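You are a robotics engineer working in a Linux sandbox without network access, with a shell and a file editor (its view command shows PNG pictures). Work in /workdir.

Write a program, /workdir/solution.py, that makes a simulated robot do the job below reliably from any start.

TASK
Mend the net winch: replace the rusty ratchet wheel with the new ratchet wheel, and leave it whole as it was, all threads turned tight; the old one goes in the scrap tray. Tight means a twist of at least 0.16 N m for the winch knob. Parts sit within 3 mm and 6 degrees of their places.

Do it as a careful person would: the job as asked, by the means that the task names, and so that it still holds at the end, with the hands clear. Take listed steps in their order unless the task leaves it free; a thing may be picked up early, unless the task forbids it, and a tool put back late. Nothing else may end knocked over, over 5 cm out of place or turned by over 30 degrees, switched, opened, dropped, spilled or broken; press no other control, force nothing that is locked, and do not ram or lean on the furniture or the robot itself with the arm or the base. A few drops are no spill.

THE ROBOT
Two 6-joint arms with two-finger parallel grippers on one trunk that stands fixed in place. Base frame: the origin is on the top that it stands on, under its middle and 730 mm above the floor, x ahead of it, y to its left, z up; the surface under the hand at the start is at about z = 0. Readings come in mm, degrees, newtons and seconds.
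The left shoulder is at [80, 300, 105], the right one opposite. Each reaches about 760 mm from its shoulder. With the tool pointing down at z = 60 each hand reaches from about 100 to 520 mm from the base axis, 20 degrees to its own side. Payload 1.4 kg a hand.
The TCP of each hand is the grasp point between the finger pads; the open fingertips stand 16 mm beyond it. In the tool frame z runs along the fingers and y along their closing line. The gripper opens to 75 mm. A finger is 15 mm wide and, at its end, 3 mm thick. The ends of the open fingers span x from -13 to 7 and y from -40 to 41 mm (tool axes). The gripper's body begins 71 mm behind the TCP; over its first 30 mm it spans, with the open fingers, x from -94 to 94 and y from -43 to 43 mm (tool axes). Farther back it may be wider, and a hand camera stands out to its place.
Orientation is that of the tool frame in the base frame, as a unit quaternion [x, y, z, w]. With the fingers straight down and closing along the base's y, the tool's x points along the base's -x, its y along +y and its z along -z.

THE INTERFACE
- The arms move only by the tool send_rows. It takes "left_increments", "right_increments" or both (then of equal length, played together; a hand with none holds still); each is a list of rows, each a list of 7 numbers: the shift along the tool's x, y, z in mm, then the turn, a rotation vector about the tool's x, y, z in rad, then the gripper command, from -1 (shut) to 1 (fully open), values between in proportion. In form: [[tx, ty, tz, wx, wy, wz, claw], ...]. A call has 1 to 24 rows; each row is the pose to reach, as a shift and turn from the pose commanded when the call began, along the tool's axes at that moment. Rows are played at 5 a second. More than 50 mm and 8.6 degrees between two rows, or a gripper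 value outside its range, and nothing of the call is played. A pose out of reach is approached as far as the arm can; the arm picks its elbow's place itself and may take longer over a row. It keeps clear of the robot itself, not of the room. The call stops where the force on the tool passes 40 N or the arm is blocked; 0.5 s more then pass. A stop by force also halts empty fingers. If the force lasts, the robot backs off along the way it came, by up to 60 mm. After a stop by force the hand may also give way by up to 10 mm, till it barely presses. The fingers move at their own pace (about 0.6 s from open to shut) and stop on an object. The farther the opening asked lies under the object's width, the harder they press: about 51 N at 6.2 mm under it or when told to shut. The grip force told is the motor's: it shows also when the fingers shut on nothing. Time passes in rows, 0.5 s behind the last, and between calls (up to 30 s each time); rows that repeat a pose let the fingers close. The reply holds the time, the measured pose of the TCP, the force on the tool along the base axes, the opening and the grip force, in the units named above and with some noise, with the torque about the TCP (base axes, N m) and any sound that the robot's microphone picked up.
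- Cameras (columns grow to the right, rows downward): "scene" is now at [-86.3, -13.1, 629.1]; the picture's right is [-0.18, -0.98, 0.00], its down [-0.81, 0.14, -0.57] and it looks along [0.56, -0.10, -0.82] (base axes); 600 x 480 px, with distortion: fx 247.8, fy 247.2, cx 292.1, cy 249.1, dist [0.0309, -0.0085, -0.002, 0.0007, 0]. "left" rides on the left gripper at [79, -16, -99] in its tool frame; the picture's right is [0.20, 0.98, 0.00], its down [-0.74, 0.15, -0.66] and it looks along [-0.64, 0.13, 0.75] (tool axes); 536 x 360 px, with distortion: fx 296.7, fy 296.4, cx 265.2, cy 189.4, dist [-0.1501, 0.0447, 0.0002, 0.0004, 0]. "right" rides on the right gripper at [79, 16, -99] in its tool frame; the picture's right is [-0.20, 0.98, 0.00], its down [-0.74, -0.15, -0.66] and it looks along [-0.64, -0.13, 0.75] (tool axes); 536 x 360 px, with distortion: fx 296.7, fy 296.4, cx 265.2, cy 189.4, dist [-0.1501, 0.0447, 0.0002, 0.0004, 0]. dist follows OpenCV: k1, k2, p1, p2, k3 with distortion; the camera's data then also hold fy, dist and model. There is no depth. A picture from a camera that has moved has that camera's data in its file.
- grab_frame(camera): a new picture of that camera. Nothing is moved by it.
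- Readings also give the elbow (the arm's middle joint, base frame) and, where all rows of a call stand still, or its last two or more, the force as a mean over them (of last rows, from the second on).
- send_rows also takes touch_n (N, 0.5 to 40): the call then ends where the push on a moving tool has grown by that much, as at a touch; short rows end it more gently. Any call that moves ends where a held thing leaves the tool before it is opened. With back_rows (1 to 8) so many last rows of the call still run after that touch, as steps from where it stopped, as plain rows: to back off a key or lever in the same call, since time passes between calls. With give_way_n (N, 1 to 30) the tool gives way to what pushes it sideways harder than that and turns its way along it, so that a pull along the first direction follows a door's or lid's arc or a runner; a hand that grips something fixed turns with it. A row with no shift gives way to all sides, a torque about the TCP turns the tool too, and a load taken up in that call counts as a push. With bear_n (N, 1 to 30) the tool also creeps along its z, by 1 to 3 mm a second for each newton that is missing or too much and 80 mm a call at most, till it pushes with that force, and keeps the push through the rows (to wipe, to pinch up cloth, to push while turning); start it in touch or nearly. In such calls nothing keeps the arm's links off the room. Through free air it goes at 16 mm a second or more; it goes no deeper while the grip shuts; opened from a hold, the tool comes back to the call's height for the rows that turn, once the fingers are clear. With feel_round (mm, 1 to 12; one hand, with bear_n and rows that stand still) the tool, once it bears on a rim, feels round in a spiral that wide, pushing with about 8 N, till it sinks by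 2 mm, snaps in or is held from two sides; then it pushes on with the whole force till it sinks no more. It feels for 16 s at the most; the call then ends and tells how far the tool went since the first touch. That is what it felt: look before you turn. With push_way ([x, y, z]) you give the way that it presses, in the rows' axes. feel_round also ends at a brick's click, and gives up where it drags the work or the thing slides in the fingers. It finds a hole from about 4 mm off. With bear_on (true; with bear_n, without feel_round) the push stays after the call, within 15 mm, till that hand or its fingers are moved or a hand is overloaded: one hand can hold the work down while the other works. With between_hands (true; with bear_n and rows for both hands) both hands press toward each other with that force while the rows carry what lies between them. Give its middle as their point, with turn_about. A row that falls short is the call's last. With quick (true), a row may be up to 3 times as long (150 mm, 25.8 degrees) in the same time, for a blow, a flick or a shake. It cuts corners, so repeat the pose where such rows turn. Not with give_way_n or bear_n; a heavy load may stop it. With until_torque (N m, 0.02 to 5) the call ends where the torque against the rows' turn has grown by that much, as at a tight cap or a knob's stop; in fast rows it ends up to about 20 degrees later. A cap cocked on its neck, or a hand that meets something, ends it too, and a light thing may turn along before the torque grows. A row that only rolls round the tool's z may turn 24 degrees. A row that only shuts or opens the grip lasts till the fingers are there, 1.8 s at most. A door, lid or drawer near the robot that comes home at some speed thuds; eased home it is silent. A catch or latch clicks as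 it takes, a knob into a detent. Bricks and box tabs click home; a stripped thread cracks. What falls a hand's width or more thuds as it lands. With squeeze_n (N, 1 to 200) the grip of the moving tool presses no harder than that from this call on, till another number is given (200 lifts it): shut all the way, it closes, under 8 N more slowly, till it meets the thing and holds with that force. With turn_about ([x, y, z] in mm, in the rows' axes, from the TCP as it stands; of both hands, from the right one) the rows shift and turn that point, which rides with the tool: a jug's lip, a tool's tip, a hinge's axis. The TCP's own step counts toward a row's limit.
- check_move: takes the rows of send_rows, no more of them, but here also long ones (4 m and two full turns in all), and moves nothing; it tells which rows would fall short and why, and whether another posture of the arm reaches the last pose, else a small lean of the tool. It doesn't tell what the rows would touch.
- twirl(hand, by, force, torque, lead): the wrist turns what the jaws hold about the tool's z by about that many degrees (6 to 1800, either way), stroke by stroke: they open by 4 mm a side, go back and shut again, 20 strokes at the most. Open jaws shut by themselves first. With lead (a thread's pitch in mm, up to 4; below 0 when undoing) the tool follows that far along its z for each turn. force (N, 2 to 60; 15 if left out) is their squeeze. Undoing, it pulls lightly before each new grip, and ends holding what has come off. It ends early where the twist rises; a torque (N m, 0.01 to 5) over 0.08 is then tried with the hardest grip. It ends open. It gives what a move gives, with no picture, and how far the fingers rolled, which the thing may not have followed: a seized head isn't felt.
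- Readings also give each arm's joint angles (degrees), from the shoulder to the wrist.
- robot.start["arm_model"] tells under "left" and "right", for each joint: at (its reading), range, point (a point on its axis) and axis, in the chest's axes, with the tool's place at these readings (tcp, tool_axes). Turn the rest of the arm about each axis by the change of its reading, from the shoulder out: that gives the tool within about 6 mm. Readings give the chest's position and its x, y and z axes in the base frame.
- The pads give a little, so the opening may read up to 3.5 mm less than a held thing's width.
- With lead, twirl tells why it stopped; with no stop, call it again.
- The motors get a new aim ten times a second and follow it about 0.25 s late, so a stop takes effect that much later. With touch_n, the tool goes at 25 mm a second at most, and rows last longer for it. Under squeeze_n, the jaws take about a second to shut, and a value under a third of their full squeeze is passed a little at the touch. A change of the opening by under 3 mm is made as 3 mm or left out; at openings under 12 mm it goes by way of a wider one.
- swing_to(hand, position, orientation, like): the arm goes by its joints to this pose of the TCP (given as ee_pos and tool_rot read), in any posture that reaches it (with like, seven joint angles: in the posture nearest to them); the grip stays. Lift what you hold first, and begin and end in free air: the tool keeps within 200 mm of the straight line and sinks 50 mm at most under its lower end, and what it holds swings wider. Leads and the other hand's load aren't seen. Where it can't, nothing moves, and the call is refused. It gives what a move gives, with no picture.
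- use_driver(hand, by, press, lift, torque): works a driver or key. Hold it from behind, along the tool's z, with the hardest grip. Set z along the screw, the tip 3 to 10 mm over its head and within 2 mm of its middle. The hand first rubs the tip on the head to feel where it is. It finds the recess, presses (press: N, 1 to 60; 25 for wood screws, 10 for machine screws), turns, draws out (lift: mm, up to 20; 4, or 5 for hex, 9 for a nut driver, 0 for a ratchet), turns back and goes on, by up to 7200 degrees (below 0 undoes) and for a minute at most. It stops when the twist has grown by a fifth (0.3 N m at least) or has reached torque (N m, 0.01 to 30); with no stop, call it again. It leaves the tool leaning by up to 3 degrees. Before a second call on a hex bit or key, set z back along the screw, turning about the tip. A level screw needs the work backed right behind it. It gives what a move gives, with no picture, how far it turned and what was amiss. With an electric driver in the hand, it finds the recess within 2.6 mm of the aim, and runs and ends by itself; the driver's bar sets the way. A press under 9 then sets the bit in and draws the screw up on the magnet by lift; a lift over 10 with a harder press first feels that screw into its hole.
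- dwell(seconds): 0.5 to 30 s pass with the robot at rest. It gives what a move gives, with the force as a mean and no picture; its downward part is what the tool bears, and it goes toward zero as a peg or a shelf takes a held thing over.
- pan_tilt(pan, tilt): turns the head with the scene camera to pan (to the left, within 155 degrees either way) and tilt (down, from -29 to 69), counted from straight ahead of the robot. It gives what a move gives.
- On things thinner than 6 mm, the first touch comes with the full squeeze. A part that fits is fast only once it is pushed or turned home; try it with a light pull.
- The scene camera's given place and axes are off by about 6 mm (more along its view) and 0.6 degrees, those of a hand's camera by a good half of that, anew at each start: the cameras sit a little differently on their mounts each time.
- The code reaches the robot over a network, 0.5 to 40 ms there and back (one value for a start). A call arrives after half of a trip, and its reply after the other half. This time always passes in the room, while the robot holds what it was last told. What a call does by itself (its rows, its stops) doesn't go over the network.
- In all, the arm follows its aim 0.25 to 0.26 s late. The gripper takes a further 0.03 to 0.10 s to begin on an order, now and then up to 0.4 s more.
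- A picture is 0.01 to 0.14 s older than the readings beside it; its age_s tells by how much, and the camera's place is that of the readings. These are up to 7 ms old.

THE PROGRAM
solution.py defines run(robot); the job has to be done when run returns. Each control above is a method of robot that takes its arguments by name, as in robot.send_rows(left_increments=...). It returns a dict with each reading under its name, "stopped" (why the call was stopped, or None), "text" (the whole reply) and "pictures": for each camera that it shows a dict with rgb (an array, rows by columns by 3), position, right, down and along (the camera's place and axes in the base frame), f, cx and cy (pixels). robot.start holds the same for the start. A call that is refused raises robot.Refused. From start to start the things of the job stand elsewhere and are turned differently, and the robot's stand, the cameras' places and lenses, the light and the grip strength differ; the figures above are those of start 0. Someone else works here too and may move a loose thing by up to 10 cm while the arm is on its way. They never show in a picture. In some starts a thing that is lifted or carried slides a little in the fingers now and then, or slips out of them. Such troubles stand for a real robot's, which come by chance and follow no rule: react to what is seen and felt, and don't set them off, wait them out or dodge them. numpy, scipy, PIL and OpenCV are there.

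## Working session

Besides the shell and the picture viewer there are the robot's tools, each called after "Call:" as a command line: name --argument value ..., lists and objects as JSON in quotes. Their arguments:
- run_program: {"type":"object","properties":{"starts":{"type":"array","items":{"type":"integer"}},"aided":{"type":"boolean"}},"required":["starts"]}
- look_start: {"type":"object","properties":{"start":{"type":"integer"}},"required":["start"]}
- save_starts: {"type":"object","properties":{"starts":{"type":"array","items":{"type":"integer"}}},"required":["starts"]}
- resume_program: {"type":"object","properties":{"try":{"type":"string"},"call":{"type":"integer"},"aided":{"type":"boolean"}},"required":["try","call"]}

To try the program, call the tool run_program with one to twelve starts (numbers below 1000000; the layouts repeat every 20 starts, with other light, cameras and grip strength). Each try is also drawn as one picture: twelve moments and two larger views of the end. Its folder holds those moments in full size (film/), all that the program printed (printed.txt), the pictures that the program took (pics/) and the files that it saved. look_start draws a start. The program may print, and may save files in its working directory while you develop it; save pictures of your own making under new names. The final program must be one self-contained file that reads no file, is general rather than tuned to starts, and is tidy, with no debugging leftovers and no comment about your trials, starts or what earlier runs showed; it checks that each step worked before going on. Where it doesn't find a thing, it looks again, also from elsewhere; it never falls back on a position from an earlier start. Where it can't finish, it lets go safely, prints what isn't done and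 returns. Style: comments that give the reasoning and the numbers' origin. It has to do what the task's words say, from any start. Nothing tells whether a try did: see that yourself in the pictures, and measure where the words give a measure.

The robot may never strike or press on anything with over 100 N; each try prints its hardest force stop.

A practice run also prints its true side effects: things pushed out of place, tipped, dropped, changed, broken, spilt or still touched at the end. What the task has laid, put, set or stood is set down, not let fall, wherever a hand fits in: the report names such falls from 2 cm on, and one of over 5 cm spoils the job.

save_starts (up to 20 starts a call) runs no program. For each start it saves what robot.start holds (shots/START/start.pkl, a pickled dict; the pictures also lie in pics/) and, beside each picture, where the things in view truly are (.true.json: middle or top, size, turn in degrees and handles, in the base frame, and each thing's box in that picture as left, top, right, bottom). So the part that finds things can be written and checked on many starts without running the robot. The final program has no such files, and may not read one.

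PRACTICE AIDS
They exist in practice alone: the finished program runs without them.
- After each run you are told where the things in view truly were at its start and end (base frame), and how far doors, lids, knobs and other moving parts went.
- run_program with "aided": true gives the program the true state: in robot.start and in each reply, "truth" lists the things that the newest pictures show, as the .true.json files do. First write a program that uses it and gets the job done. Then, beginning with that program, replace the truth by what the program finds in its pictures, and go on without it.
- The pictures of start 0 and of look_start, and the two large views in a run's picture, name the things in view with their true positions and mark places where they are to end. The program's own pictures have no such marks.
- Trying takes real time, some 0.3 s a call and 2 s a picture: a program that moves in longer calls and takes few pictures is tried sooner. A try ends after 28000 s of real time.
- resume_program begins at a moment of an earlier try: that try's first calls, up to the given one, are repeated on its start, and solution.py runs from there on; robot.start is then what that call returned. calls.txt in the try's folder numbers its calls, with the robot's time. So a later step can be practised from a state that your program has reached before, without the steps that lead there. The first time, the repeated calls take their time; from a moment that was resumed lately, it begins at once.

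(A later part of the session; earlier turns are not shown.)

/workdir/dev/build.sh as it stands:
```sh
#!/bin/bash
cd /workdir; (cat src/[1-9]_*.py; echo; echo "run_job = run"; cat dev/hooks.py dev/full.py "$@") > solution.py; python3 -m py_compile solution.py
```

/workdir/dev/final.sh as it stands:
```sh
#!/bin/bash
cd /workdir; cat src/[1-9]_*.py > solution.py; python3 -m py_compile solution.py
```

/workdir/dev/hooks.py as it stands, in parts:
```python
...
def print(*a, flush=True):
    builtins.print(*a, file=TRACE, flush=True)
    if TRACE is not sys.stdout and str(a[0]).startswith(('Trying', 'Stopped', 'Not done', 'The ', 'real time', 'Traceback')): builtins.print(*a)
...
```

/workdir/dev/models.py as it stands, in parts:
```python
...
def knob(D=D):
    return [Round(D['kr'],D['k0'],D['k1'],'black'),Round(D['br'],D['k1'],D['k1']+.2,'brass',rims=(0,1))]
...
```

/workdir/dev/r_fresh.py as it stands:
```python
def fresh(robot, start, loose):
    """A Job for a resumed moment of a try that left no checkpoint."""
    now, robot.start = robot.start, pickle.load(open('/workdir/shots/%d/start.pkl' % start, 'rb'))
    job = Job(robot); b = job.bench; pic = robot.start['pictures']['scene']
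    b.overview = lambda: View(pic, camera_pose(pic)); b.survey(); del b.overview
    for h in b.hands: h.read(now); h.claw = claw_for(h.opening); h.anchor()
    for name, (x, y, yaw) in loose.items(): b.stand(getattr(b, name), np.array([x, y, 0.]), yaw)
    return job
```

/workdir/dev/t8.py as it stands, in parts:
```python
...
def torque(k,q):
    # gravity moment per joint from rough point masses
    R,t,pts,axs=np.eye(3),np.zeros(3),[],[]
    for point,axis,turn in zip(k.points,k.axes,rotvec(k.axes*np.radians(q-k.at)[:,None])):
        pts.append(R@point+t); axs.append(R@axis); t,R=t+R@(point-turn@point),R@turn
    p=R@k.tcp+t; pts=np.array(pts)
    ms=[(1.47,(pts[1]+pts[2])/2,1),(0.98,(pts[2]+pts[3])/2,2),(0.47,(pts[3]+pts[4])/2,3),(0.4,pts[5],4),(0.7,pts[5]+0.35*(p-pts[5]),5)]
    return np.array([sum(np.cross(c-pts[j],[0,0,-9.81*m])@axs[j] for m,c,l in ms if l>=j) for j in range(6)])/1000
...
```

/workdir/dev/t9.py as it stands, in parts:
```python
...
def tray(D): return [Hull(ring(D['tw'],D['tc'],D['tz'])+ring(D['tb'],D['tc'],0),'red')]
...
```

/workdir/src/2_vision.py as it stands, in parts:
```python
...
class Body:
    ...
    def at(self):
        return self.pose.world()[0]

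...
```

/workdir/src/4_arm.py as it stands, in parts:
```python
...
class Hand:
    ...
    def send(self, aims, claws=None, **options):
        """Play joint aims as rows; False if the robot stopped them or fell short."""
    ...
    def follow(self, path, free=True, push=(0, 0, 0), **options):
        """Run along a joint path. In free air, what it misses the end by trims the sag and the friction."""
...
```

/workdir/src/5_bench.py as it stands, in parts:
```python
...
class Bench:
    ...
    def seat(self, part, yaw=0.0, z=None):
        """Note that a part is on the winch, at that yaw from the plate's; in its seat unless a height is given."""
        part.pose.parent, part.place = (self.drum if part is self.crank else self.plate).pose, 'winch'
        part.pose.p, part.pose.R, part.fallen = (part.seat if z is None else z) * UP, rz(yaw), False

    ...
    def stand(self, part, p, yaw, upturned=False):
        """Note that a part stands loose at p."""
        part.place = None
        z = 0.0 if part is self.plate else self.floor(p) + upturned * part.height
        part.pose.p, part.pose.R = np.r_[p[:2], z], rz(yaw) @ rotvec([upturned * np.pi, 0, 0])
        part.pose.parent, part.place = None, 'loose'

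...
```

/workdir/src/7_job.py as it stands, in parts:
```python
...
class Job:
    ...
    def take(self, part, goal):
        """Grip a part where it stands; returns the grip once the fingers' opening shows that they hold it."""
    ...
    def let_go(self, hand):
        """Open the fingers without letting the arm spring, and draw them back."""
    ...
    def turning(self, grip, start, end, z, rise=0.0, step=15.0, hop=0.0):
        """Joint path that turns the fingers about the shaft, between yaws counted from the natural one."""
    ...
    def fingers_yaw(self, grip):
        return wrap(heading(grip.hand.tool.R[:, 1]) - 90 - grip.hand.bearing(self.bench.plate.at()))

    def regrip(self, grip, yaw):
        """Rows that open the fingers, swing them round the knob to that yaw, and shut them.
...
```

Call:
run_program --starts '[336,337,338,339,340,341,342,343,344,345,346,347]'

```text
start 336: the program ran to its end; ended at 393 s after 260 calls; force stops 0; side effects: none; picture: runs/044_start336/film.png
truly, at the start (base frame, mm): winch plate middle [287.0, -25.0, 71.0], turned -99.0 degrees; new ratchet wheel middle [258.0, -189.0, 21.0], turned -123.0 degrees; strap drum middle [291.0, -5.0, 77.0], turned -99.0 degrees; winch crank middle [285.0, -40.0, 117.0], turned -99.0 degrees; winch knob middle [291.0, -5.0, 122.0], turned -99.0 degrees; rusty ratchet wheel middle [291.0, -5.0, 45.0], turned -99.0 degrees; winch scrap top [290.0, 152.0, 15.0], turned -93.0 degrees; blue lead middle [383.0, 420.0, 3.0]; scrap tray middle [290.0, 152.0, 25.0], turned -93.0 degrees; yellow lead middle [383.0, 480.0, 3.0]; winch repair board middle [329.0, -95.0, 5.0], turned -93.0 degrees; red lead middle [383.0, 540.0, 3.0]; yellow plug middle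 [213.0, 496.0, 7.0], turned 90.0 degrees; red plug middle [213.0, 524.0, 7.0], turned 90.0 degrees; winch leaflet middle [623.0, -47.0, 133.0], turned -91.0 degrees; red plug middle [213.0, 556.0, 7.0], turned 90.0 degrees
truly, at the end (base frame, mm): winch plate middle [287.0, -25.0, 71.0], turned -99.0 degrees; new ratchet wheel middle [290.0, -5.0, 45.0], turned -99.0 degrees; strap drum middle [291.0, -5.0, 77.0], turned -99.0 degrees; winch crank middle [286.0, -40.0, 117.0], turned -99.0 degrees; winch knob middle [290.0, -5.0, 122.0], turned 153.0 degrees; rusty ratchet wheel middle [292.0, 151.0, 25.0], turned -123.0 degrees; winch scrap top [290.0, 152.0, 15.0], turned -93.0 degrees; blue plug middle [213.0, 404.0, 7.0], turned 90.0 degrees; blue plug middle [213.0, 436.0, 7.0], turned 90.0 degrees; yellow plug middle [213.0, 464.0, 7.0], turned 90.0 degrees; blue lead middle [383.0, 420.0, 3.0]; yellow plug middle [213.0, 496.0, 7.0], turned 90.0 degrees; yellow lead middle [383.0, 480.0, 3.0]; red plug middle [213.0, 524.0, 7.0], turned 90.0 degrees; red lead middle [383.0, 540.0, 3.0]; scrap tray middle [290.0, 152.0, 25.0], turned -93.0 degrees
The winch is mended.

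start 337: the program ran to its end; ended at 379 s after 238 calls; force stops 0; side effects: none; picture: runs/044_start337/film.png
truly, at the start (base frame, mm): winch plate middle [326.0, 55.0, 71.0], turned -92.0 degrees; new ratchet wheel middle [214.0, -151.0, 21.0], turned 86.0 degrees; strap drum middle [327.0, 75.0, 77.0], turned -92.0 degrees; winch crank middle [325.0, 40.0, 117.0], turned -92.0 degrees; winch knob middle [327.0, 75.0, 122.0], turned -92.0 degrees; rusty ratchet wheel middle [327.0, 75.0, 45.0], turned -92.0 degrees; winch scrap top [286.0, 235.0, 15.0], turned -93.0 degrees; scrap tray middle [286.0, 235.0, 25.0], turned -93.0 degrees; blue lead middle [383.0, 520.0, 3.0]; blue plug middle [213.0, 504.0, 7.0], turned 90.0 degrees; yellow lead middle [383.0, 580.0, 3.0]; winch repair board middle [325.0, -12.0, 5.0], turned -93.0 degrees; blue plug middle [213.0, 536.0, 7.0], turned 90.0 degrees; winch leaflet middle [629.0, -46.0, 133.0], turned -88.0 degrees; yellow plug middle [213.0, 564.0, 7.0], turned 90.0 degrees; red lead middle [383.0, 640.0, 3.0]
truly, at the end (base frame, mm): winch plate middle [326.0, 55.0, 71.0], turned -92.0 degrees; new ratchet wheel middle [327.0, 75.0, 45.0], turned 88.0 degrees; strap drum middle [327.0, 75.0, 77.0], turned -93.0 degrees; winch crank middle [325.0, 40.0, 117.0], turned -93.0 degrees; winch knob middle [326.0, 75.0, 122.0], turned 47.0 degrees; rusty ratchet wheel middle [283.0, 235.0, 25.0], turned -107.0 degrees; winch scrap top [286.0, 235.0, 15.0], turned -93.0 degrees; blue plug middle [213.0, 504.0, 7.0], turned 90.0 degrees; scrap tray middle [286.0, 235.0, 25.0], turned -93.0 degrees; blue lead middle [383.0, 520.0, 3.0]; yellow lead middle [383.0, 580.0, 3.0]; red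 lead middle [383.0, 640.0, 3.0]; winch repair board middle [325.0, -12.0, 5.0], turned -93.0 degrees
The winch is mended.

start 338: the program ran to its end; ended at 459 s after 263 calls; force stops 0; side effects: none; picture: runs/044_start338/film.png
truly, at the start (base frame, mm): winch plate middle [369.0, 25.0, 71.0], turned -144.0 degrees; new ratchet wheel middle [217.0, -194.0, 21.0], turned -171.0 degrees; strap drum middle [385.0, 37.0, 77.0], turned -144.0 degrees; winch crank middle [357.0, 16.0, 117.0], turned -144.0 degrees; winch knob middle [385.0, 37.0, 122.0], turned -144.0 degrees; rusty ratchet wheel middle [385.0, 37.0, 45.0], turned -144.0 degrees; winch scrap top [297.0, 248.0, 15.0], turned -94.0 degrees; scrap tray middle [297.0, 248.0, 25.0], turned -94.0 degrees; blue lead middle [383.0, 520.0, 3.0]; blue plug middle [213.0, 504.0, 7.0], turned 90.0 degrees; yellow lead middle [383.0, 580.0, 3.0]; winch repair board middle [328.0, 0.0, 5.0], turned -94.0 degrees; blue plug middle [213.0, 536.0, 7.0], turned 90.0 degrees; winch leaflet middle [631.0, 45.0, 133.0], turned -89.0 degrees; yellow plug middle [213.0, 564.0, 7.0], turned 90.0 degrees; red lead middle [383.0, 640.0, 3.0]
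truly, at the end (base frame, mm): winch plate middle [369.0, 25.0, 71.0], turned -144.0 degrees; new ratchet wheel middle [385.0, 37.0, 45.0], turned -144.0 degrees; strap drum middle [385.0, 37.0, 77.0], turned -144.0 degrees; winch crank middle [357.0, 16.0, 117.0], turned -144.0 degrees; winch knob middle [385.0, 37.0, 122.0], turned -47.0 degrees; rusty ratchet wheel middle [298.0, 248.0, 25.0], turned -100.0 degrees; winch scrap top [297.0, 248.0, 15.0], turned -94.0 degrees; blue plug middle [213.0, 504.0, 7.0], turned 90.0 degrees; scrap tray middle [297.0, 248.0, 25.0], turned -94.0 degrees; blue plug middle [213.0, 536.0, 7.0], turned 90.0 degrees; blue lead middle [383.0, 520.0, 3.0]; yellow lead middle [383.0, 580.0, 3.0]; red lead middle [383.0, 640.0, 3.0]; winch repair board middle [328.0, 0.0, 5.0], turned -94.0 degrees
Trying again: the drum has slipped from the left hand
The winch is mended.

start 339: the program ran to its end; ended at 390 s after 246 calls; force stops 0; side effects: none; picture: runs/044_start339/film.png
truly, at the start (base frame, mm): winch plate middle [366.0, -37.0, 71.0], turned -137.0 degrees; new ratchet wheel middle [236.0, -215.0, 21.0], turned -54.0 degrees; strap drum middle [381.0, -23.0, 77.0], turned -137.0 degrees; winch crank middle [355.0, -47.0, 117.0], turned -137.0 degrees; winch knob middle [381.0, -23.0, 122.0], turned -137.0 degrees; rusty ratchet wheel middle [381.0, -23.0, 45.0], turned -137.0 degrees; winch scrap top [287.0, 162.0, 15.0], turned -90.0 degrees; blue lead middle [383.0, 420.0, 3.0]; scrap tray middle [287.0, 162.0, 25.0], turned -90.0 degrees; yellow lead middle [383.0, 480.0, 3.0]; winch repair board middle [338.0, -83.0, 5.0], turned -90.0 degrees; red lead middle [383.0, 540.0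, 3.0]; winch leaflet middle [612.0, -105.0, 133.0], turned -92.0 degrees; yellow plug middle [213.0, 496.0, 7.0], turned 90.0 degrees; red plug middle [213.0, 524.0, 7.0], turned 90.0 degrees; red plug middle [213.0, 556.0, 7.0], turned 90.0 degrees
truly, at the end (base frame, mm): winch plate middle [366.0, -37.0, 71.0], turned -137.0 degrees; new ratchet wheel middle [381.0, -23.0, 45.0], turned 43.0 degrees; strap drum middle [382.0, -23.0, 77.0], turned -137.0 degrees; winch crank middle [356.0, -48.0, 117.0], turned -137.0 degrees; winch knob middle [381.0, -23.0, 122.0], turned -77.0 degrees; rusty ratchet wheel middle [289.0, 162.0, 25.0], turned -119.0 degrees; winch scrap top [287.0, 162.0, 15.0], turned -90.0 degrees; blue plug middle [213.0, 404.0, 7.0], turned 90.0 degrees; blue plug middle [213.0, 436.0, 7.0], turned 90.0 degrees; yellow plug middle [213.0, 464.0, 7.0], turned 90.0 degrees; blue lead middle [383.0, 420.0, 3.0]; yellow plug middle [213.0, 496.0, 7.0], turned 90.0 degrees; yellow lead middle [383.0, 480.0, 3.0]; red plug middle [213.0, 524.0, 7.0], turned 90.0 degrees; red plug middle [213.0, 556.0, 7.0], turned 90.0 degrees; red lead middle [383.0, 540.0, 3.0]
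The winch is mended.

start 340: the program ran to its end; ended at 409 s after 258 calls; force stops 0; side effects: none; picture: runs/044_start340/film.png
truly, at the start (base frame, mm): winch plate middle [287.0, -66.0, 71.0], turned -100.0 degrees; new ratchet wheel middle [230.0, -341.0, 21.0], turned -134.0 degrees; strap drum middle [290.0, -46.0, 77.0], turned -100.0 degrees; winch crank middle [284.0, -81.0, 117.0], turned -100.0 degrees; winch knob middle [290.0, -46.0, 122.0], turned -100.0 degrees; rusty ratchet wheel middle [290.0, -46.0, 45.0], turned -100.0 degrees; winch scrap top [283.0, 124.0, 15.0], turned -89.0 degrees; blue lead middle [383.0, 370.0, 3.0]; yellow lead middle [383.0, 430.0, 3.0]; blue plug middle [213.0, 354.0, 7.0], turned 90.0 degrees; winch repair board middle [337.0, -120.0, 5.0], turned -89.0 degrees; blue plug middle [213.0, 386.0, 7.0], turned 90.0 degrees; red lead middle [383.0, 490.0, 3.0]; scrap tray middle [283.0, 124.0, 25.0], turned -89.0 degrees; winch leaflet middle [623.0, -134.0, 133.0], turned -89.0 degrees; red plug middle [213.0, 506.0, 7.0], turned 90.0 degrees
truly, at the end (base frame, mm): winch plate middle [287.0, -66.0, 71.0], turned -100.0 degrees; new ratchet wheel middle [291.0, -46.0, 45.0], turned -10.0 degrees; strap drum middle [290.0, -47.0, 77.0], turned -100.0 degrees; winch crank middle [285.0, -81.0, 117.0], turned -100.0 degrees; winch knob middle [290.0, -46.0, 122.0], turned -25.0 degrees; rusty ratchet wheel middle [285.0, 123.0, 25.0], turned -126.0 degrees; winch scrap top [283.0, 124.0, 15.0], turned -89.0 degrees; blue plug middle [213.0, 386.0, 7.0], turned 90.0 degrees; yellow plug middle [213.0, 414.0, 7.0], turned 90.0 degrees; blue plug middle [213.0, 354.0, 7.0], turned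 90.0 degrees; yellow plug middle [213.0, 446.0, 7.0], turned 90.0 degrees; red plug middle [213.0, 474.0, 7.0], turned 90.0 degrees; red plug middle [213.0, 506.0, 7.0], turned 90.0 degrees; blue lead middle [383.0, 370.0, 3.0]; yellow lead middle [383.0, 430.0, 3.0]; red lead middle [383.0, 490.0, 3.0]
The winch is mended.

start 341: the program ran to its end; ended at 398 s after 265 calls; force stops 0; side effects: none; picture: runs/044_start341/film.png
truly, at the start (base frame, mm): winch plate middle [281.0, -135.0, 71.0], turned -104.0 degrees; new ratchet wheel middle [261.0, -350.0, 21.0], turned -108.0 degrees; strap drum middle [285.0, -116.0, 77.0], turned -104.0 degrees; winch crank middle [277.0, -150.0, 117.0], turned -104.0 degrees; winch knob middle [285.0, -116.0, 122.0], turned -104.0 degrees; rusty ratchet wheel middle [285.0, -116.0, 45.0], turned -104.0 degrees; winch scrap top [238.0, 120.0, 15.0], turned -90.0 degrees; blue lead middle [333.0, 370.0, 3.0]; yellow lead middle [333.0, 430.0, 3.0]; winch repair board middle [288.0, -125.0, 5.0], turned -90.0 degrees; red lead middle [333.0, 490.0, 3.0]; winch leaflet middle [567.0, -115.0, 133.0], turned -91.0 degrees; scrap tray middle [238.0, 120.0, 25.0], turned -90.0 degrees; blue plug middle [163.0, 354.0, 7.0], turned 90.0 degrees
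truly, at the end (base frame, mm): winch plate middle [281.0, -136.0, 71.0], turned -104.0 degrees; new ratchet wheel middle [286.0, -116.0, 45.0], turned -104.0 degrees; strap drum middle [286.0, -116.0, 77.0], turned -104.0 degrees; winch crank middle [278.0, -150.0, 117.0], turned -104.0 degrees; winch knob middle [285.0, -116.0, 122.0], turned 141.0 degrees; rusty ratchet wheel middle [250.0, 116.0, 25.0], turned -41.0 degrees; winch scrap top [238.0, 120.0, 15.0], turned -90.0 degrees; blue lead middle [333.0, 370.0, 3.0]; blue plug middle [163.0, 386.0, 7.0], turned 90.0 degrees; yellow lead middle [333.0, 430.0, 3.0]; blue plug middle [163.0, 354.0, 7.0], turned 90.0 degrees; yellow plug middle [163.0, 414.0, 7.0], turned 90.0 degrees; yellow plug middle [163.0, 446.0, 7.0], turned 90.0 degrees; red lead middle [333.0, 490.0, 3.0]; scrap tray middle [238.0, 120.0, 25.0], turned -90.0 degrees; winch repair board middle [288.0, -125.0, 5.0], turned -90.0 degrees
The winch is mended.

start 342: the program ran to its end; ended at 380 s after 236 calls; force stops 0; side effects: none; picture: runs/044_start342/film.png
truly, at the start (base frame, mm): winch plate middle [341.0, 36.0, 71.0], turned -83.0 degrees; new ratchet wheel middle [310.0, -226.0, 21.0], turned -132.0 degrees; strap drum middle [339.0, 56.0, 77.0], turned -83.0 degrees; winch crank middle [343.0, 21.0, 117.0], turned -83.0 degrees; winch knob middle [339.0, 56.0, 122.0], turned -83.0 degrees; rusty ratchet wheel middle [339.0, 56.0, 45.0], turned -83.0 degrees; winch scrap top [287.0, 264.0, 15.0], turned -90.0 degrees; scrap tray middle [287.0, 264.0, 25.0], turned -90.0 degrees; blue lead middle [383.0, 520.0, 3.0]; winch leaflet middle [630.0, 124.0, 133.0], turned -88.0 degrees; blue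 plug middle [213.0, 504.0, 7.0], turned 90.0 degrees; winch repair board middle [337.0, 19.0, 5.0], turned -90.0 degrees; yellow lead middle [383.0, 580.0, 3.0]; blue plug middle [213.0, 536.0, 7.0], turned 90.0 degrees; yellow plug middle [213.0, 564.0, 7.0], turned 90.0 degrees; red lead middle [383.0, 640.0, 3.0]
truly, at the end (base frame, mm): winch plate middle [341.0, 36.0, 71.0], turned -83.0 degrees; new ratchet wheel middle [340.0, 57.0, 45.0], turned -83.0 degrees; strap drum middle [340.0, 57.0, 77.0], turned -84.0 degrees; winch crank middle [343.0, 21.0, 117.0], turned -83.0 degrees; winch knob middle [339.0, 56.0, 122.0], turned 44.0 degrees; rusty ratchet wheel middle [289.0, 267.0, 25.0], turned -7.0 degrees; winch scrap top [287.0, 265.0, 15.0], turned -90.0 degrees; blue plug middle [213.0, 504.0, 7.0], turned 90.0 degrees; scrap tray middle [287.0, 265.0, 25.0], turned -90.0 degrees; blue lead middle [383.0, 520.0, 3.0]; yellow lead middle [383.0, 580.0, 3.0]; red lead middle [383.0, 640.0, 3.0]; winch repair board middle [337.0, 20.0, 5.0], turned -90.0 degrees
The winch is mended.

start 343: the program ran to its end; ended at 360 s after 238 calls; force stops 0; side effects: none; picture: runs/044_start343/film.png
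truly, at the start (base frame, mm): winch plate middle [326.0, 33.0, 71.0], turned -76.0 degrees; new ratchet wheel middle [240.0, -174.0, 21.0], turned 45.0 degrees; strap drum middle [321.0, 52.0, 77.0], turned -76.0 degrees; winch crank middle [329.0, 18.0, 117.0], turned -76.0 degrees; winch knob middle [321.0, 52.0, 122.0], turned -76.0 degrees; rusty ratchet wheel middle [321.0, 52.0, 45.0], turned -76.0 degrees; winch scrap top [296.0, 218.0, 15.0], turned -92.0 degrees; scrap tray middle [296.0, 218.0, 25.0], turned -92.0 degrees; blue lead middle [383.0, 470.0, 3.0]; yellow lead middle [383.0, 530.0, 3.0]; blue plug middle [213.0, 486.0, 7.0], turned 90.0 degrees; winch repair board middle [335.0, -28.0, 5.0], turned -92.0 degrees; yellow plug middle [213.0, 514.0, 7.0], turned 90.0 degrees; red lead middle [383.0, 590.0, 3.0]; yellow plug middle [213.0, 546.0, 7.0], turned 90.0 degrees; winch leaflet middle [623.0, -46.0, 133.0], turned -92.0 degrees
truly, at the end (base frame, mm): winch plate middle [326.0, 33.0, 71.0], turned -76.0 degrees; new ratchet wheel middle [322.0, 53.0, 45.0], turned 104.0 degrees; strap drum middle [321.0, 52.0, 77.0], turned -76.0 degrees; winch crank middle [330.0, 18.0, 117.0], turned -76.0 degrees; winch knob middle [321.0, 53.0, 122.0], turned 54.0 degrees; rusty ratchet wheel middle [298.0, 220.0, 25.0], turned -18.0 degrees; winch scrap top [296.0, 219.0, 15.0], turned -92.0 degrees; blue plug middle [213.0, 454.0, 7.0], turned 90.0 degrees; blue plug middle [213.0, 486.0, 7.0], turned 90.0 degrees; yellow plug middle [213.0, 514.0, 7.0], turned 90.0 degrees; blue lead middle [383.0, 470.0, 3.0]; yellow plug middle [213.0, 546.0, 7.0], turned 90.0 degrees; yellow lead middle [383.0, 530.0, 3.0]; scrap tray middle [296.0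, 219.0, 25.0], turned -92.0 degrees; red lead middle [383.0, 590.0, 3.0]; winch repair board middle [335.0, -28.0, 5.0], turned -92.0 degrees
The winch is mended.

start 344: the program ran to its end; ended at 397 s after 267 calls; force stops 0; side effects: none; picture: runs/044_start344/film.png
truly, at the start (base frame, mm): winch plate middle [320.0, 60.0, 71.0], turned -47.0 degrees; new ratchet wheel middle [225.0, -169.0, 21.0], turned -16.0 degrees; strap drum middle [306.0, 75.0, 77.0], turned -47.0 degrees; winch crank middle [330.0, 49.0, 117.0], turned -47.0 degrees; winch knob middle [306.0, 75.0, 122.0], turned -47.0 degrees; rusty ratchet wheel middle [306.0, 75.0, 45.0], turned -47.0 degrees; winch scrap top [280.0, 255.0, 15.0], turned -89.0 degrees; scrap tray middle [280.0, 255.0, 25.0], turned -89.0 degrees; blue lead middle [383.0, 520.0, 3.0]; blue plug middle [213.0, 504.0, 7.0], turned 90.0 degrees; yellow lead middle [383.0, 580.0, 3.0]; winch repair board middle [334.0, 11.0, 5.0], turned -89.0 degrees; winch leaflet middle [610.0, 54.0, 133.0], turned -89.0 degrees; blue plug middle [213.0, 536.0, 7.0], turned 90.0 degrees; yellow plug middle [213.0, 564.0, 7.0], turned 90.0 degrees; red lead middle [383.0, 640.0, 3.0]
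truly, at the end (base frame, mm): winch plate middle [320.0, 60.0, 71.0], turned -47.0 degrees; new ratchet wheel middle [307.0, 75.0, 45.0], turned -46.0 degrees; strap drum middle [307.0, 75.0, 77.0], turned -47.0 degrees; winch crank middle [331.0, 49.0, 117.0], turned -47.0 degrees; winch knob middle [307.0, 75.0, 122.0], turned 29.0 degrees; rusty ratchet wheel middle [283.0, 254.0, 25.0], turned -39.0 degrees; winch scrap top [281.0, 255.0, 15.0], turned -89.0 degrees; blue plug middle [213.0, 504.0, 7.0], turned 90.0 degrees; scrap tray middle [281.0, 255.0, 25.0], turned -89.0 degrees; blue plug middle [213.0, 536.0, 7.0], turned 90.0 degrees; blue lead middle [383.0, 520.0, 3.0]; yellow lead middle [383.0, 580.0, 3.0]; red lead middle [383.0, 640.0, 3.0]; winch repair board middle [334.0, 11.0, 5.0], turned -89.0 degrees
The winch is mended.

start 345: the program ran to its end; ended at 401 s after 263 calls; force stops 0; side effects: none; picture: runs/044_start345/film.png
truly, at the start (base frame, mm): winch plate middle [299.0, -9.0, 71.0], turned -37.0 degrees; new ratchet wheel middle [292.0, -187.0, 21.0], turned 18.0 degrees; strap drum middle [283.0, 3.0, 77.0], turned -37.0 degrees; winch crank middle [311.0, -18.0, 117.0], turned -37.0 degrees; winch knob middle [283.0, 3.0, 122.0], turned -37.0 degrees; rusty ratchet wheel middle [283.0, 3.0, 45.0], turned -37.0 degrees; winch scrap top [279.0, 204.0, 15.0], turned -89.0 degrees; scrap tray middle [279.0, 204.0, 25.0], turned -89.0 degrees; blue lead middle [383.0, 520.0, 3.0]; winch repair board middle [335.0, -39.0, 5.0], turned -89.0 degrees; blue plug middle [213.0, 504.0, 7.0], turned 90.0 degrees; yellow lead middle [383.0, 580.0, 3.0]; blue plug middle [213.0, 536.0, 7.0], turned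 90.0 degrees; yellow plug middle [213.0, 564.0, 7.0], turned 90.0 degrees; winch leaflet middle [622.0, 11.0, 133.0], turned -87.0 degrees; red lead middle [383.0, 640.0, 3.0]
truly, at the end (base frame, mm): winch plate middle [299.0, -9.0, 71.0], turned -37.0 degrees; new ratchet wheel middle [283.0, 2.0, 45.0], turned 53.0 degrees; strap drum middle [283.0, 3.0, 77.0], turned -37.0 degrees; winch crank middle [311.0, -19.0, 117.0], turned -37.0 degrees; winch knob middle [283.0, 3.0, 122.0], turned 108.0 degrees; rusty ratchet wheel middle [281.0, 204.0, 25.0], turned -25.0 degrees; winch scrap top [279.0, 204.0, 15.0], turned -89.0 degrees; blue plug middle [213.0, 504.0, 7.0], turned 90.0 degrees; blue lead middle [383.0, 520.0, 3.0]; scrap tray middle [279.0, 204.0, 25.0], turned -89.0 degrees; yellow lead middle [383.0, 580.0, 3.0]; red lead middle [383.0, 640.0, 3.0]; winch repair board middle [335.0, -39.0, 5.0], turned -89.0 degrees
The winch is mended.

start 346: the program ran to its end; ended at 499 s after 295 calls; force stops 0; side effects: none; picture: runs/044_start346/film.png
truly, at the start (base frame, mm): winch plate middle [366.0, -12.0, 71.0], turned -51.0 degrees; new ratchet wheel middle [240.0, -183.0, 21.0], turned -108.0 degrees; strap drum middle [353.0, 4.0, 77.0], turned -51.0 degrees; winch crank middle [375.0, -23.0, 117.0], turned -51.0 degrees; winch knob middle [353.0, 4.0, 122.0], turned -51.0 degrees; rusty ratchet wheel middle [353.0, 4.0, 45.0], turned -51.0 degrees; winch scrap top [286.0, 226.0, 15.0], turned -90.0 degrees; scrap tray middle [286.0, 226.0, 25.0], turned -90.0 degrees; blue lead middle [383.0, 520.0, 3.0]; blue plug middle [213.0, 504.0, 7.0], turned 90.0 degrees; winch repair board middle [338.0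, -19.0, 5.0], turned -90.0 degrees; yellow lead middle [383.0, 580.0, 3.0]; blue plug middle [213.0, 536.0, 7.0], turned 90.0 degrees; yellow plug middle [213.0, 564.0, 7.0], turned 90.0 degrees; winch leaflet middle [624.0, -10.0, 133.0], turned -88.0 degrees; red lead middle [383.0, 640.0, 3.0]
truly, at the end (base frame, mm): winch plate middle [366.0, -11.0, 71.0], turned -51.0 degrees; new ratchet wheel middle [354.0, 4.0, 45.0], turned -141.0 degrees; strap drum middle [353.0, 4.0, 77.0], turned -51.0 degrees; winch crank middle [376.0, -23.0, 117.0], turned -51.0 degrees; winch knob middle [353.0, 4.0, 122.0], turned 97.0 degrees; rusty ratchet wheel middle [287.0, 228.0, 25.0], turned -17.0 degrees; winch scrap top [286.0, 226.0, 15.0], turned -90.0 degrees; blue plug middle [213.0, 504.0, 7.0], turned 90.0 degrees; scrap tray middle [286.0, 226.0, 25.0], turned -90.0 degrees; blue lead middle [383.0, 520.0, 3.0]; yellow lead middle [383.0, 580.0, 3.0]; red lead middle [383.0, 640.0, 3.0]; winch repair board middle [338.0, -18.0, 5.0], turned -90.0 degrees
Trying again: the new wheel has slipped from the right hand
The winch is mended.

start 347: the program ran to its end; ended at 395 s after 256 calls; force stops 0; side effects: none; picture: runs/044_start347/film.png
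truly, at the start (base frame, mm): winch plate middle [280.0, 29.0, 71.0], turned -83.0 degrees; new ratchet wheel middle [262.0, -177.0, 21.0], turned 100.0 degrees; strap drum middle [278.0, 49.0, 77.0], turned -83.0 degrees; winch crank middle [282.0, 14.0, 117.0], turned -83.0 degrees; winch knob middle [278.0, 49.0, 122.0], turned -83.0 degrees; rusty ratchet wheel middle [278.0, 49.0, 45.0], turned -83.0 degrees; winch scrap top [280.0, 244.0, 15.0], turned -94.0 degrees; scrap tray middle [280.0, 244.0, 25.0], turned -94.0 degrees; blue lead middle [383.0, 520.0, 3.0]; blue plug middle [213.0, 504.0, 7.0], turned 90.0 degrees; yellow lead middle [383.0, 580.0, 3.0]; blue plug middle [213.0, 536.0, 7.0], turned 90.0 degrees; winch repair board middle [314.0, -3.0, 5.0], turned -94.0 degrees; yellow plug middle [213.0, 564.0, 7.0], turned 90.0 degrees; winch leaflet middle [611.0, -25.0, 133.0], turned -94.0 degrees; red lead middle [383.0, 640.0, 3.0]
truly, at the end (base frame, mm): winch plate middle [280.0, 29.0, 71.0], turned -83.0 degrees; new ratchet wheel middle [278.0, 49.0, 45.0], turned -173.0 degrees; strap drum middle [278.0, 49.0, 77.0], turned -83.0 degrees; winch crank middle [282.0, 14.0, 117.0], turned -83.0 degrees; winch knob middle [278.0, 49.0, 122.0], turned 172.0 degrees; rusty ratchet wheel middle [283.0, 244.0, 25.0], turned -45.0 degrees; winch scrap top [280.0, 244.0, 15.0], turned -94.0 degrees; blue plug middle [213.0, 504.0, 7.0], turned 90.0 degrees; blue plug middle [213.0, 536.0, 7.0], turned 90.0 degrees; scrap tray middle [280.0, 244.0, 25.0], turned -94.0 degrees; blue lead middle [383.0, 520.0, 3.0]; yellow lead middle [383.0, 580.0, 3.0]; red lead middle [383.0, 640.0, 3.0]; winch repair board middle [314.0, -3.0, 5.0], turned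 -94.0 degrees
The winch is mended.
```

```bash
cd /workdir && cat > dev/r_tight.py <<'E'
def main(robot):
    job = fresh(robot, START, {}); b = job.bench
    b.stand(b.old, b.tray.at(), 0); b.seat(b.new)
    grip = job.take(b.knob, 'winch'); hand = grip.hand
    hand.send(*job.regrip(grip, -50), quick=True)
    out = []
    for yaw in np.arange(-50, 50, 4.0):
        hand.follow(job.turning(grip, yaw, yaw + 4, b.knob.at()[2], step=7.5), free=False)
        out.append('%.0f:%.2f' % (job.fingers_yaw(grip), hand.torque[2]))
    print('undoing twist', ' '.join(out))
    job.let_go(hand)
E
echo "START = 346" > /tmp/st.py; dev/build.sh dev/r_fresh.py /tmp/st.py dev/r_tight.py; tail -1 runs/044_start346/calls.txt; tail -1 runs/044_start338/calls.txt;  tail -1 runs/044_start341/calls.txt
```

```text
295 498.7 s send_rows
263 458.8 s send_rows
265 398.2 s send_rows
```

Call:
save_starts --starts '[346,338,341]'

```text
shots/346: start.pkl, pics/000_scene.true.json, pics/000_right.true.json, pics/000_left.true.json
shots/338: start.pkl, pics/000_scene.true.json, pics/000_right.true.json, pics/000_left.true.json
shots/341: start.pkl, pics/000_scene.true.json, pics/000_right.true.json, pics/000_left.true.json
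```

View /workdir/runs/044_start346/film.png

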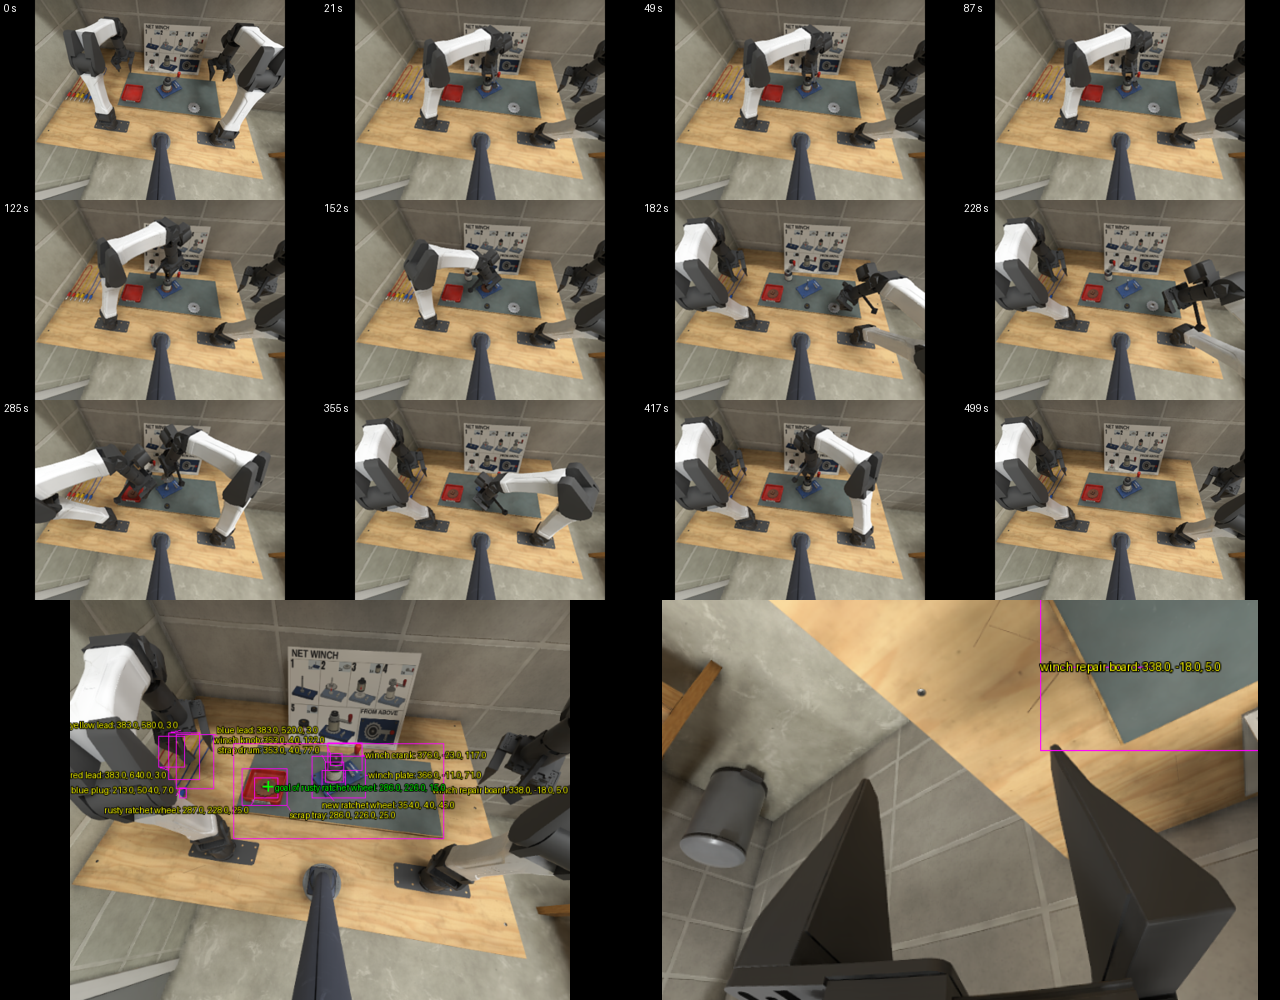

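Call:
resume_program --try "044_start346" --call 295 --aided true

```text
start 346: the program ran to its end; ended at 542 s after 41 calls; force stops 0; side effects: none; picture: runs/046_start346/film.png
truly, at the start (base frame, mm): winch plate middle [366.0, -12.0, 71.0], turned -51.0 degrees; new ratchet wheel middle [240.0, -183.0, 21.0], turned -108.0 degrees; strap drum middle [353.0, 4.0, 77.0], turned -51.0 degrees; winch crank middle [375.0, -23.0, 117.0], turned -51.0 degrees; winch knob middle [353.0, 4.0, 122.0], turned -51.0 degrees; rusty ratchet wheel middle [353.0, 4.0, 45.0], turned -51.0 degrees; winch scrap top [286.0, 226.0, 15.0], turned -90.0 degrees; scrap tray middle [286.0, 226.0, 25.0], turned -90.0 degrees; blue lead middle [383.0, 520.0, 3.0]; blue plug middle [213.0, 504.0, 7.0], turned 90.0 degrees; winch repair board middle [338.0, -19.0, 5.0], turned -90.0 degrees; yellow lead middle [383.0, 580.0, 3.0]; blue plug middle [213.0, 536.0, 7.0], turned 90.0 degrees; yellow plug middle [213.0, 564.0, 7.0], turned 90.0 degrees; winch leaflet middle [624.0, -10.0, 133.0], turned -88.0 degrees; red lead middle [383.0, 640.0, 3.0]
truly, at the end (base frame, mm): winch plate middle [366.0, -11.0, 71.0], turned -51.0 degrees; new ratchet wheel middle [354.0, 4.0, 45.0], turned -141.0 degrees; strap drum middle [353.0, 5.0, 77.0], turned -51.0 degrees; winch crank middle [376.0, -23.0, 117.0], turned -51.0 degrees; winch knob middle [353.0, 4.0, 122.0], turned -163.0 degrees; rusty ratchet wheel middle [287.0, 228.0, 25.0], turned -17.0 degrees; winch scrap top [286.0, 226.0, 15.0], turned -90.0 degrees; winch repair board middle [338.0, -18.0, 5.0], turned -90.0 degrees; scrap tray middle [286.0, 226.0, 25.0], turned -90.0 degrees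; winch leaflet middle [624.0, -10.0, 133.0], turned -88.0 degrees
real time 87 s, cpu 5 s, calls 41
```

```bash
cd /workdir && grep -h "undoing" runs/046_start346/*.txt; echo "START = 338" > /tmp/st.py; dev/build.sh dev/r_fresh.py /tmp/st.py dev/r_tight.py
```

```text
undoing twist -48:-0.36 -43:-0.29 -39:-0.26 -35:-0.21 -31:-0.11 -27:-0.10 -22:-0.09 -19:-0.12 -14:-0.07 -10:-0.09 -7:-0.11 -2:-0.16 1:-0.08 5:-0.08 9:-0.13 13:-0.10 17:-0.09 21:-0.10 25:-0.13 29:-0.14 34:-0.12 37:-0.10 41:-0.13 46:-0.06 49:-0.16
```

Call:
resume_program --try "044_start338" --call 263 --aided true

```text
start 338: the program ran to its end; ended at 502 s after 41 calls; force stops 0; side effects: none; picture: runs/047_start338/film.png
truly, at the start (base frame, mm): winch plate middle [369.0, 25.0, 71.0], turned -144.0 degrees; new ratchet wheel middle [217.0, -194.0, 21.0], turned -171.0 degrees; strap drum middle [385.0, 37.0, 77.0], turned -144.0 degrees; winch crank middle [357.0, 16.0, 117.0], turned -144.0 degrees; winch knob middle [385.0, 37.0, 122.0], turned -144.0 degrees; rusty ratchet wheel middle [385.0, 37.0, 45.0], turned -144.0 degrees; winch scrap top [297.0, 248.0, 15.0], turned -94.0 degrees; scrap tray middle [297.0, 248.0, 25.0], turned -94.0 degrees; blue lead middle [383.0, 520.0, 3.0]; blue plug middle [213.0, 504.0, 7.0], turned 90.0 degrees; yellow lead middle [383.0, 580.0, 3.0]; winch repair board middle [328.0, 0.0, 5.0], turned -94.0 degrees; blue plug middle [213.0, 536.0, 7.0], turned 90.0 degrees; winch leaflet middle [631.0, 45.0, 133.0], turned -89.0 degrees; yellow plug middle [213.0, 564.0, 7.0], turned 90.0 degrees; red lead middle [383.0, 640.0, 3.0]
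truly, at the end (base frame, mm): winch plate middle [369.0, 25.0, 71.0], turned -144.0 degrees; new ratchet wheel middle [385.0, 37.0, 45.0], turned -144.0 degrees; strap drum middle [385.0, 37.0, 77.0], turned -144.0 degrees; winch crank middle [357.0, 16.0, 117.0], turned -144.0 degrees; winch knob middle [385.0, 37.0, 122.0], turned 53.0 degrees; rusty ratchet wheel middle [298.0, 248.0, 25.0], turned -100.0 degrees; winch scrap top [297.0, 248.0, 15.0], turned -94.0 degrees; winch repair board middle [328.0, 0.0, 5.0], turned -94.0 degrees; winch leaflet middle [631.0, 45.0, 133.0], turned -89.0 degrees; scrap tray middle [297.0, 248.0, 25.0], turned -94.0 degrees
real time 81 s, cpu 6 s, calls 41
```

```bash
cd /workdir && grep -h "undoing" runs/04*_start338/*.txt; dev/final.sh; cmp solution.py old/solution_044.py && echo same
```

```text
undoing twist -48:-0.34 -44:-0.33 -40:-0.25 -35:-0.20 -31:-0.17 -27:-0.14 -23:-0.09 -19:-0.10 -15:-0.11 -11:-0.09 -7:-0.08 -3:-0.12 1:-0.11 6:-0.10 10:-0.11 13:-0.08 17:-0.11 21:-0.10 25:-0.11 29:-0.12 33:-0.13 37:-0.11 41:-0.09 45:-0.10 49:-0.11
same
```

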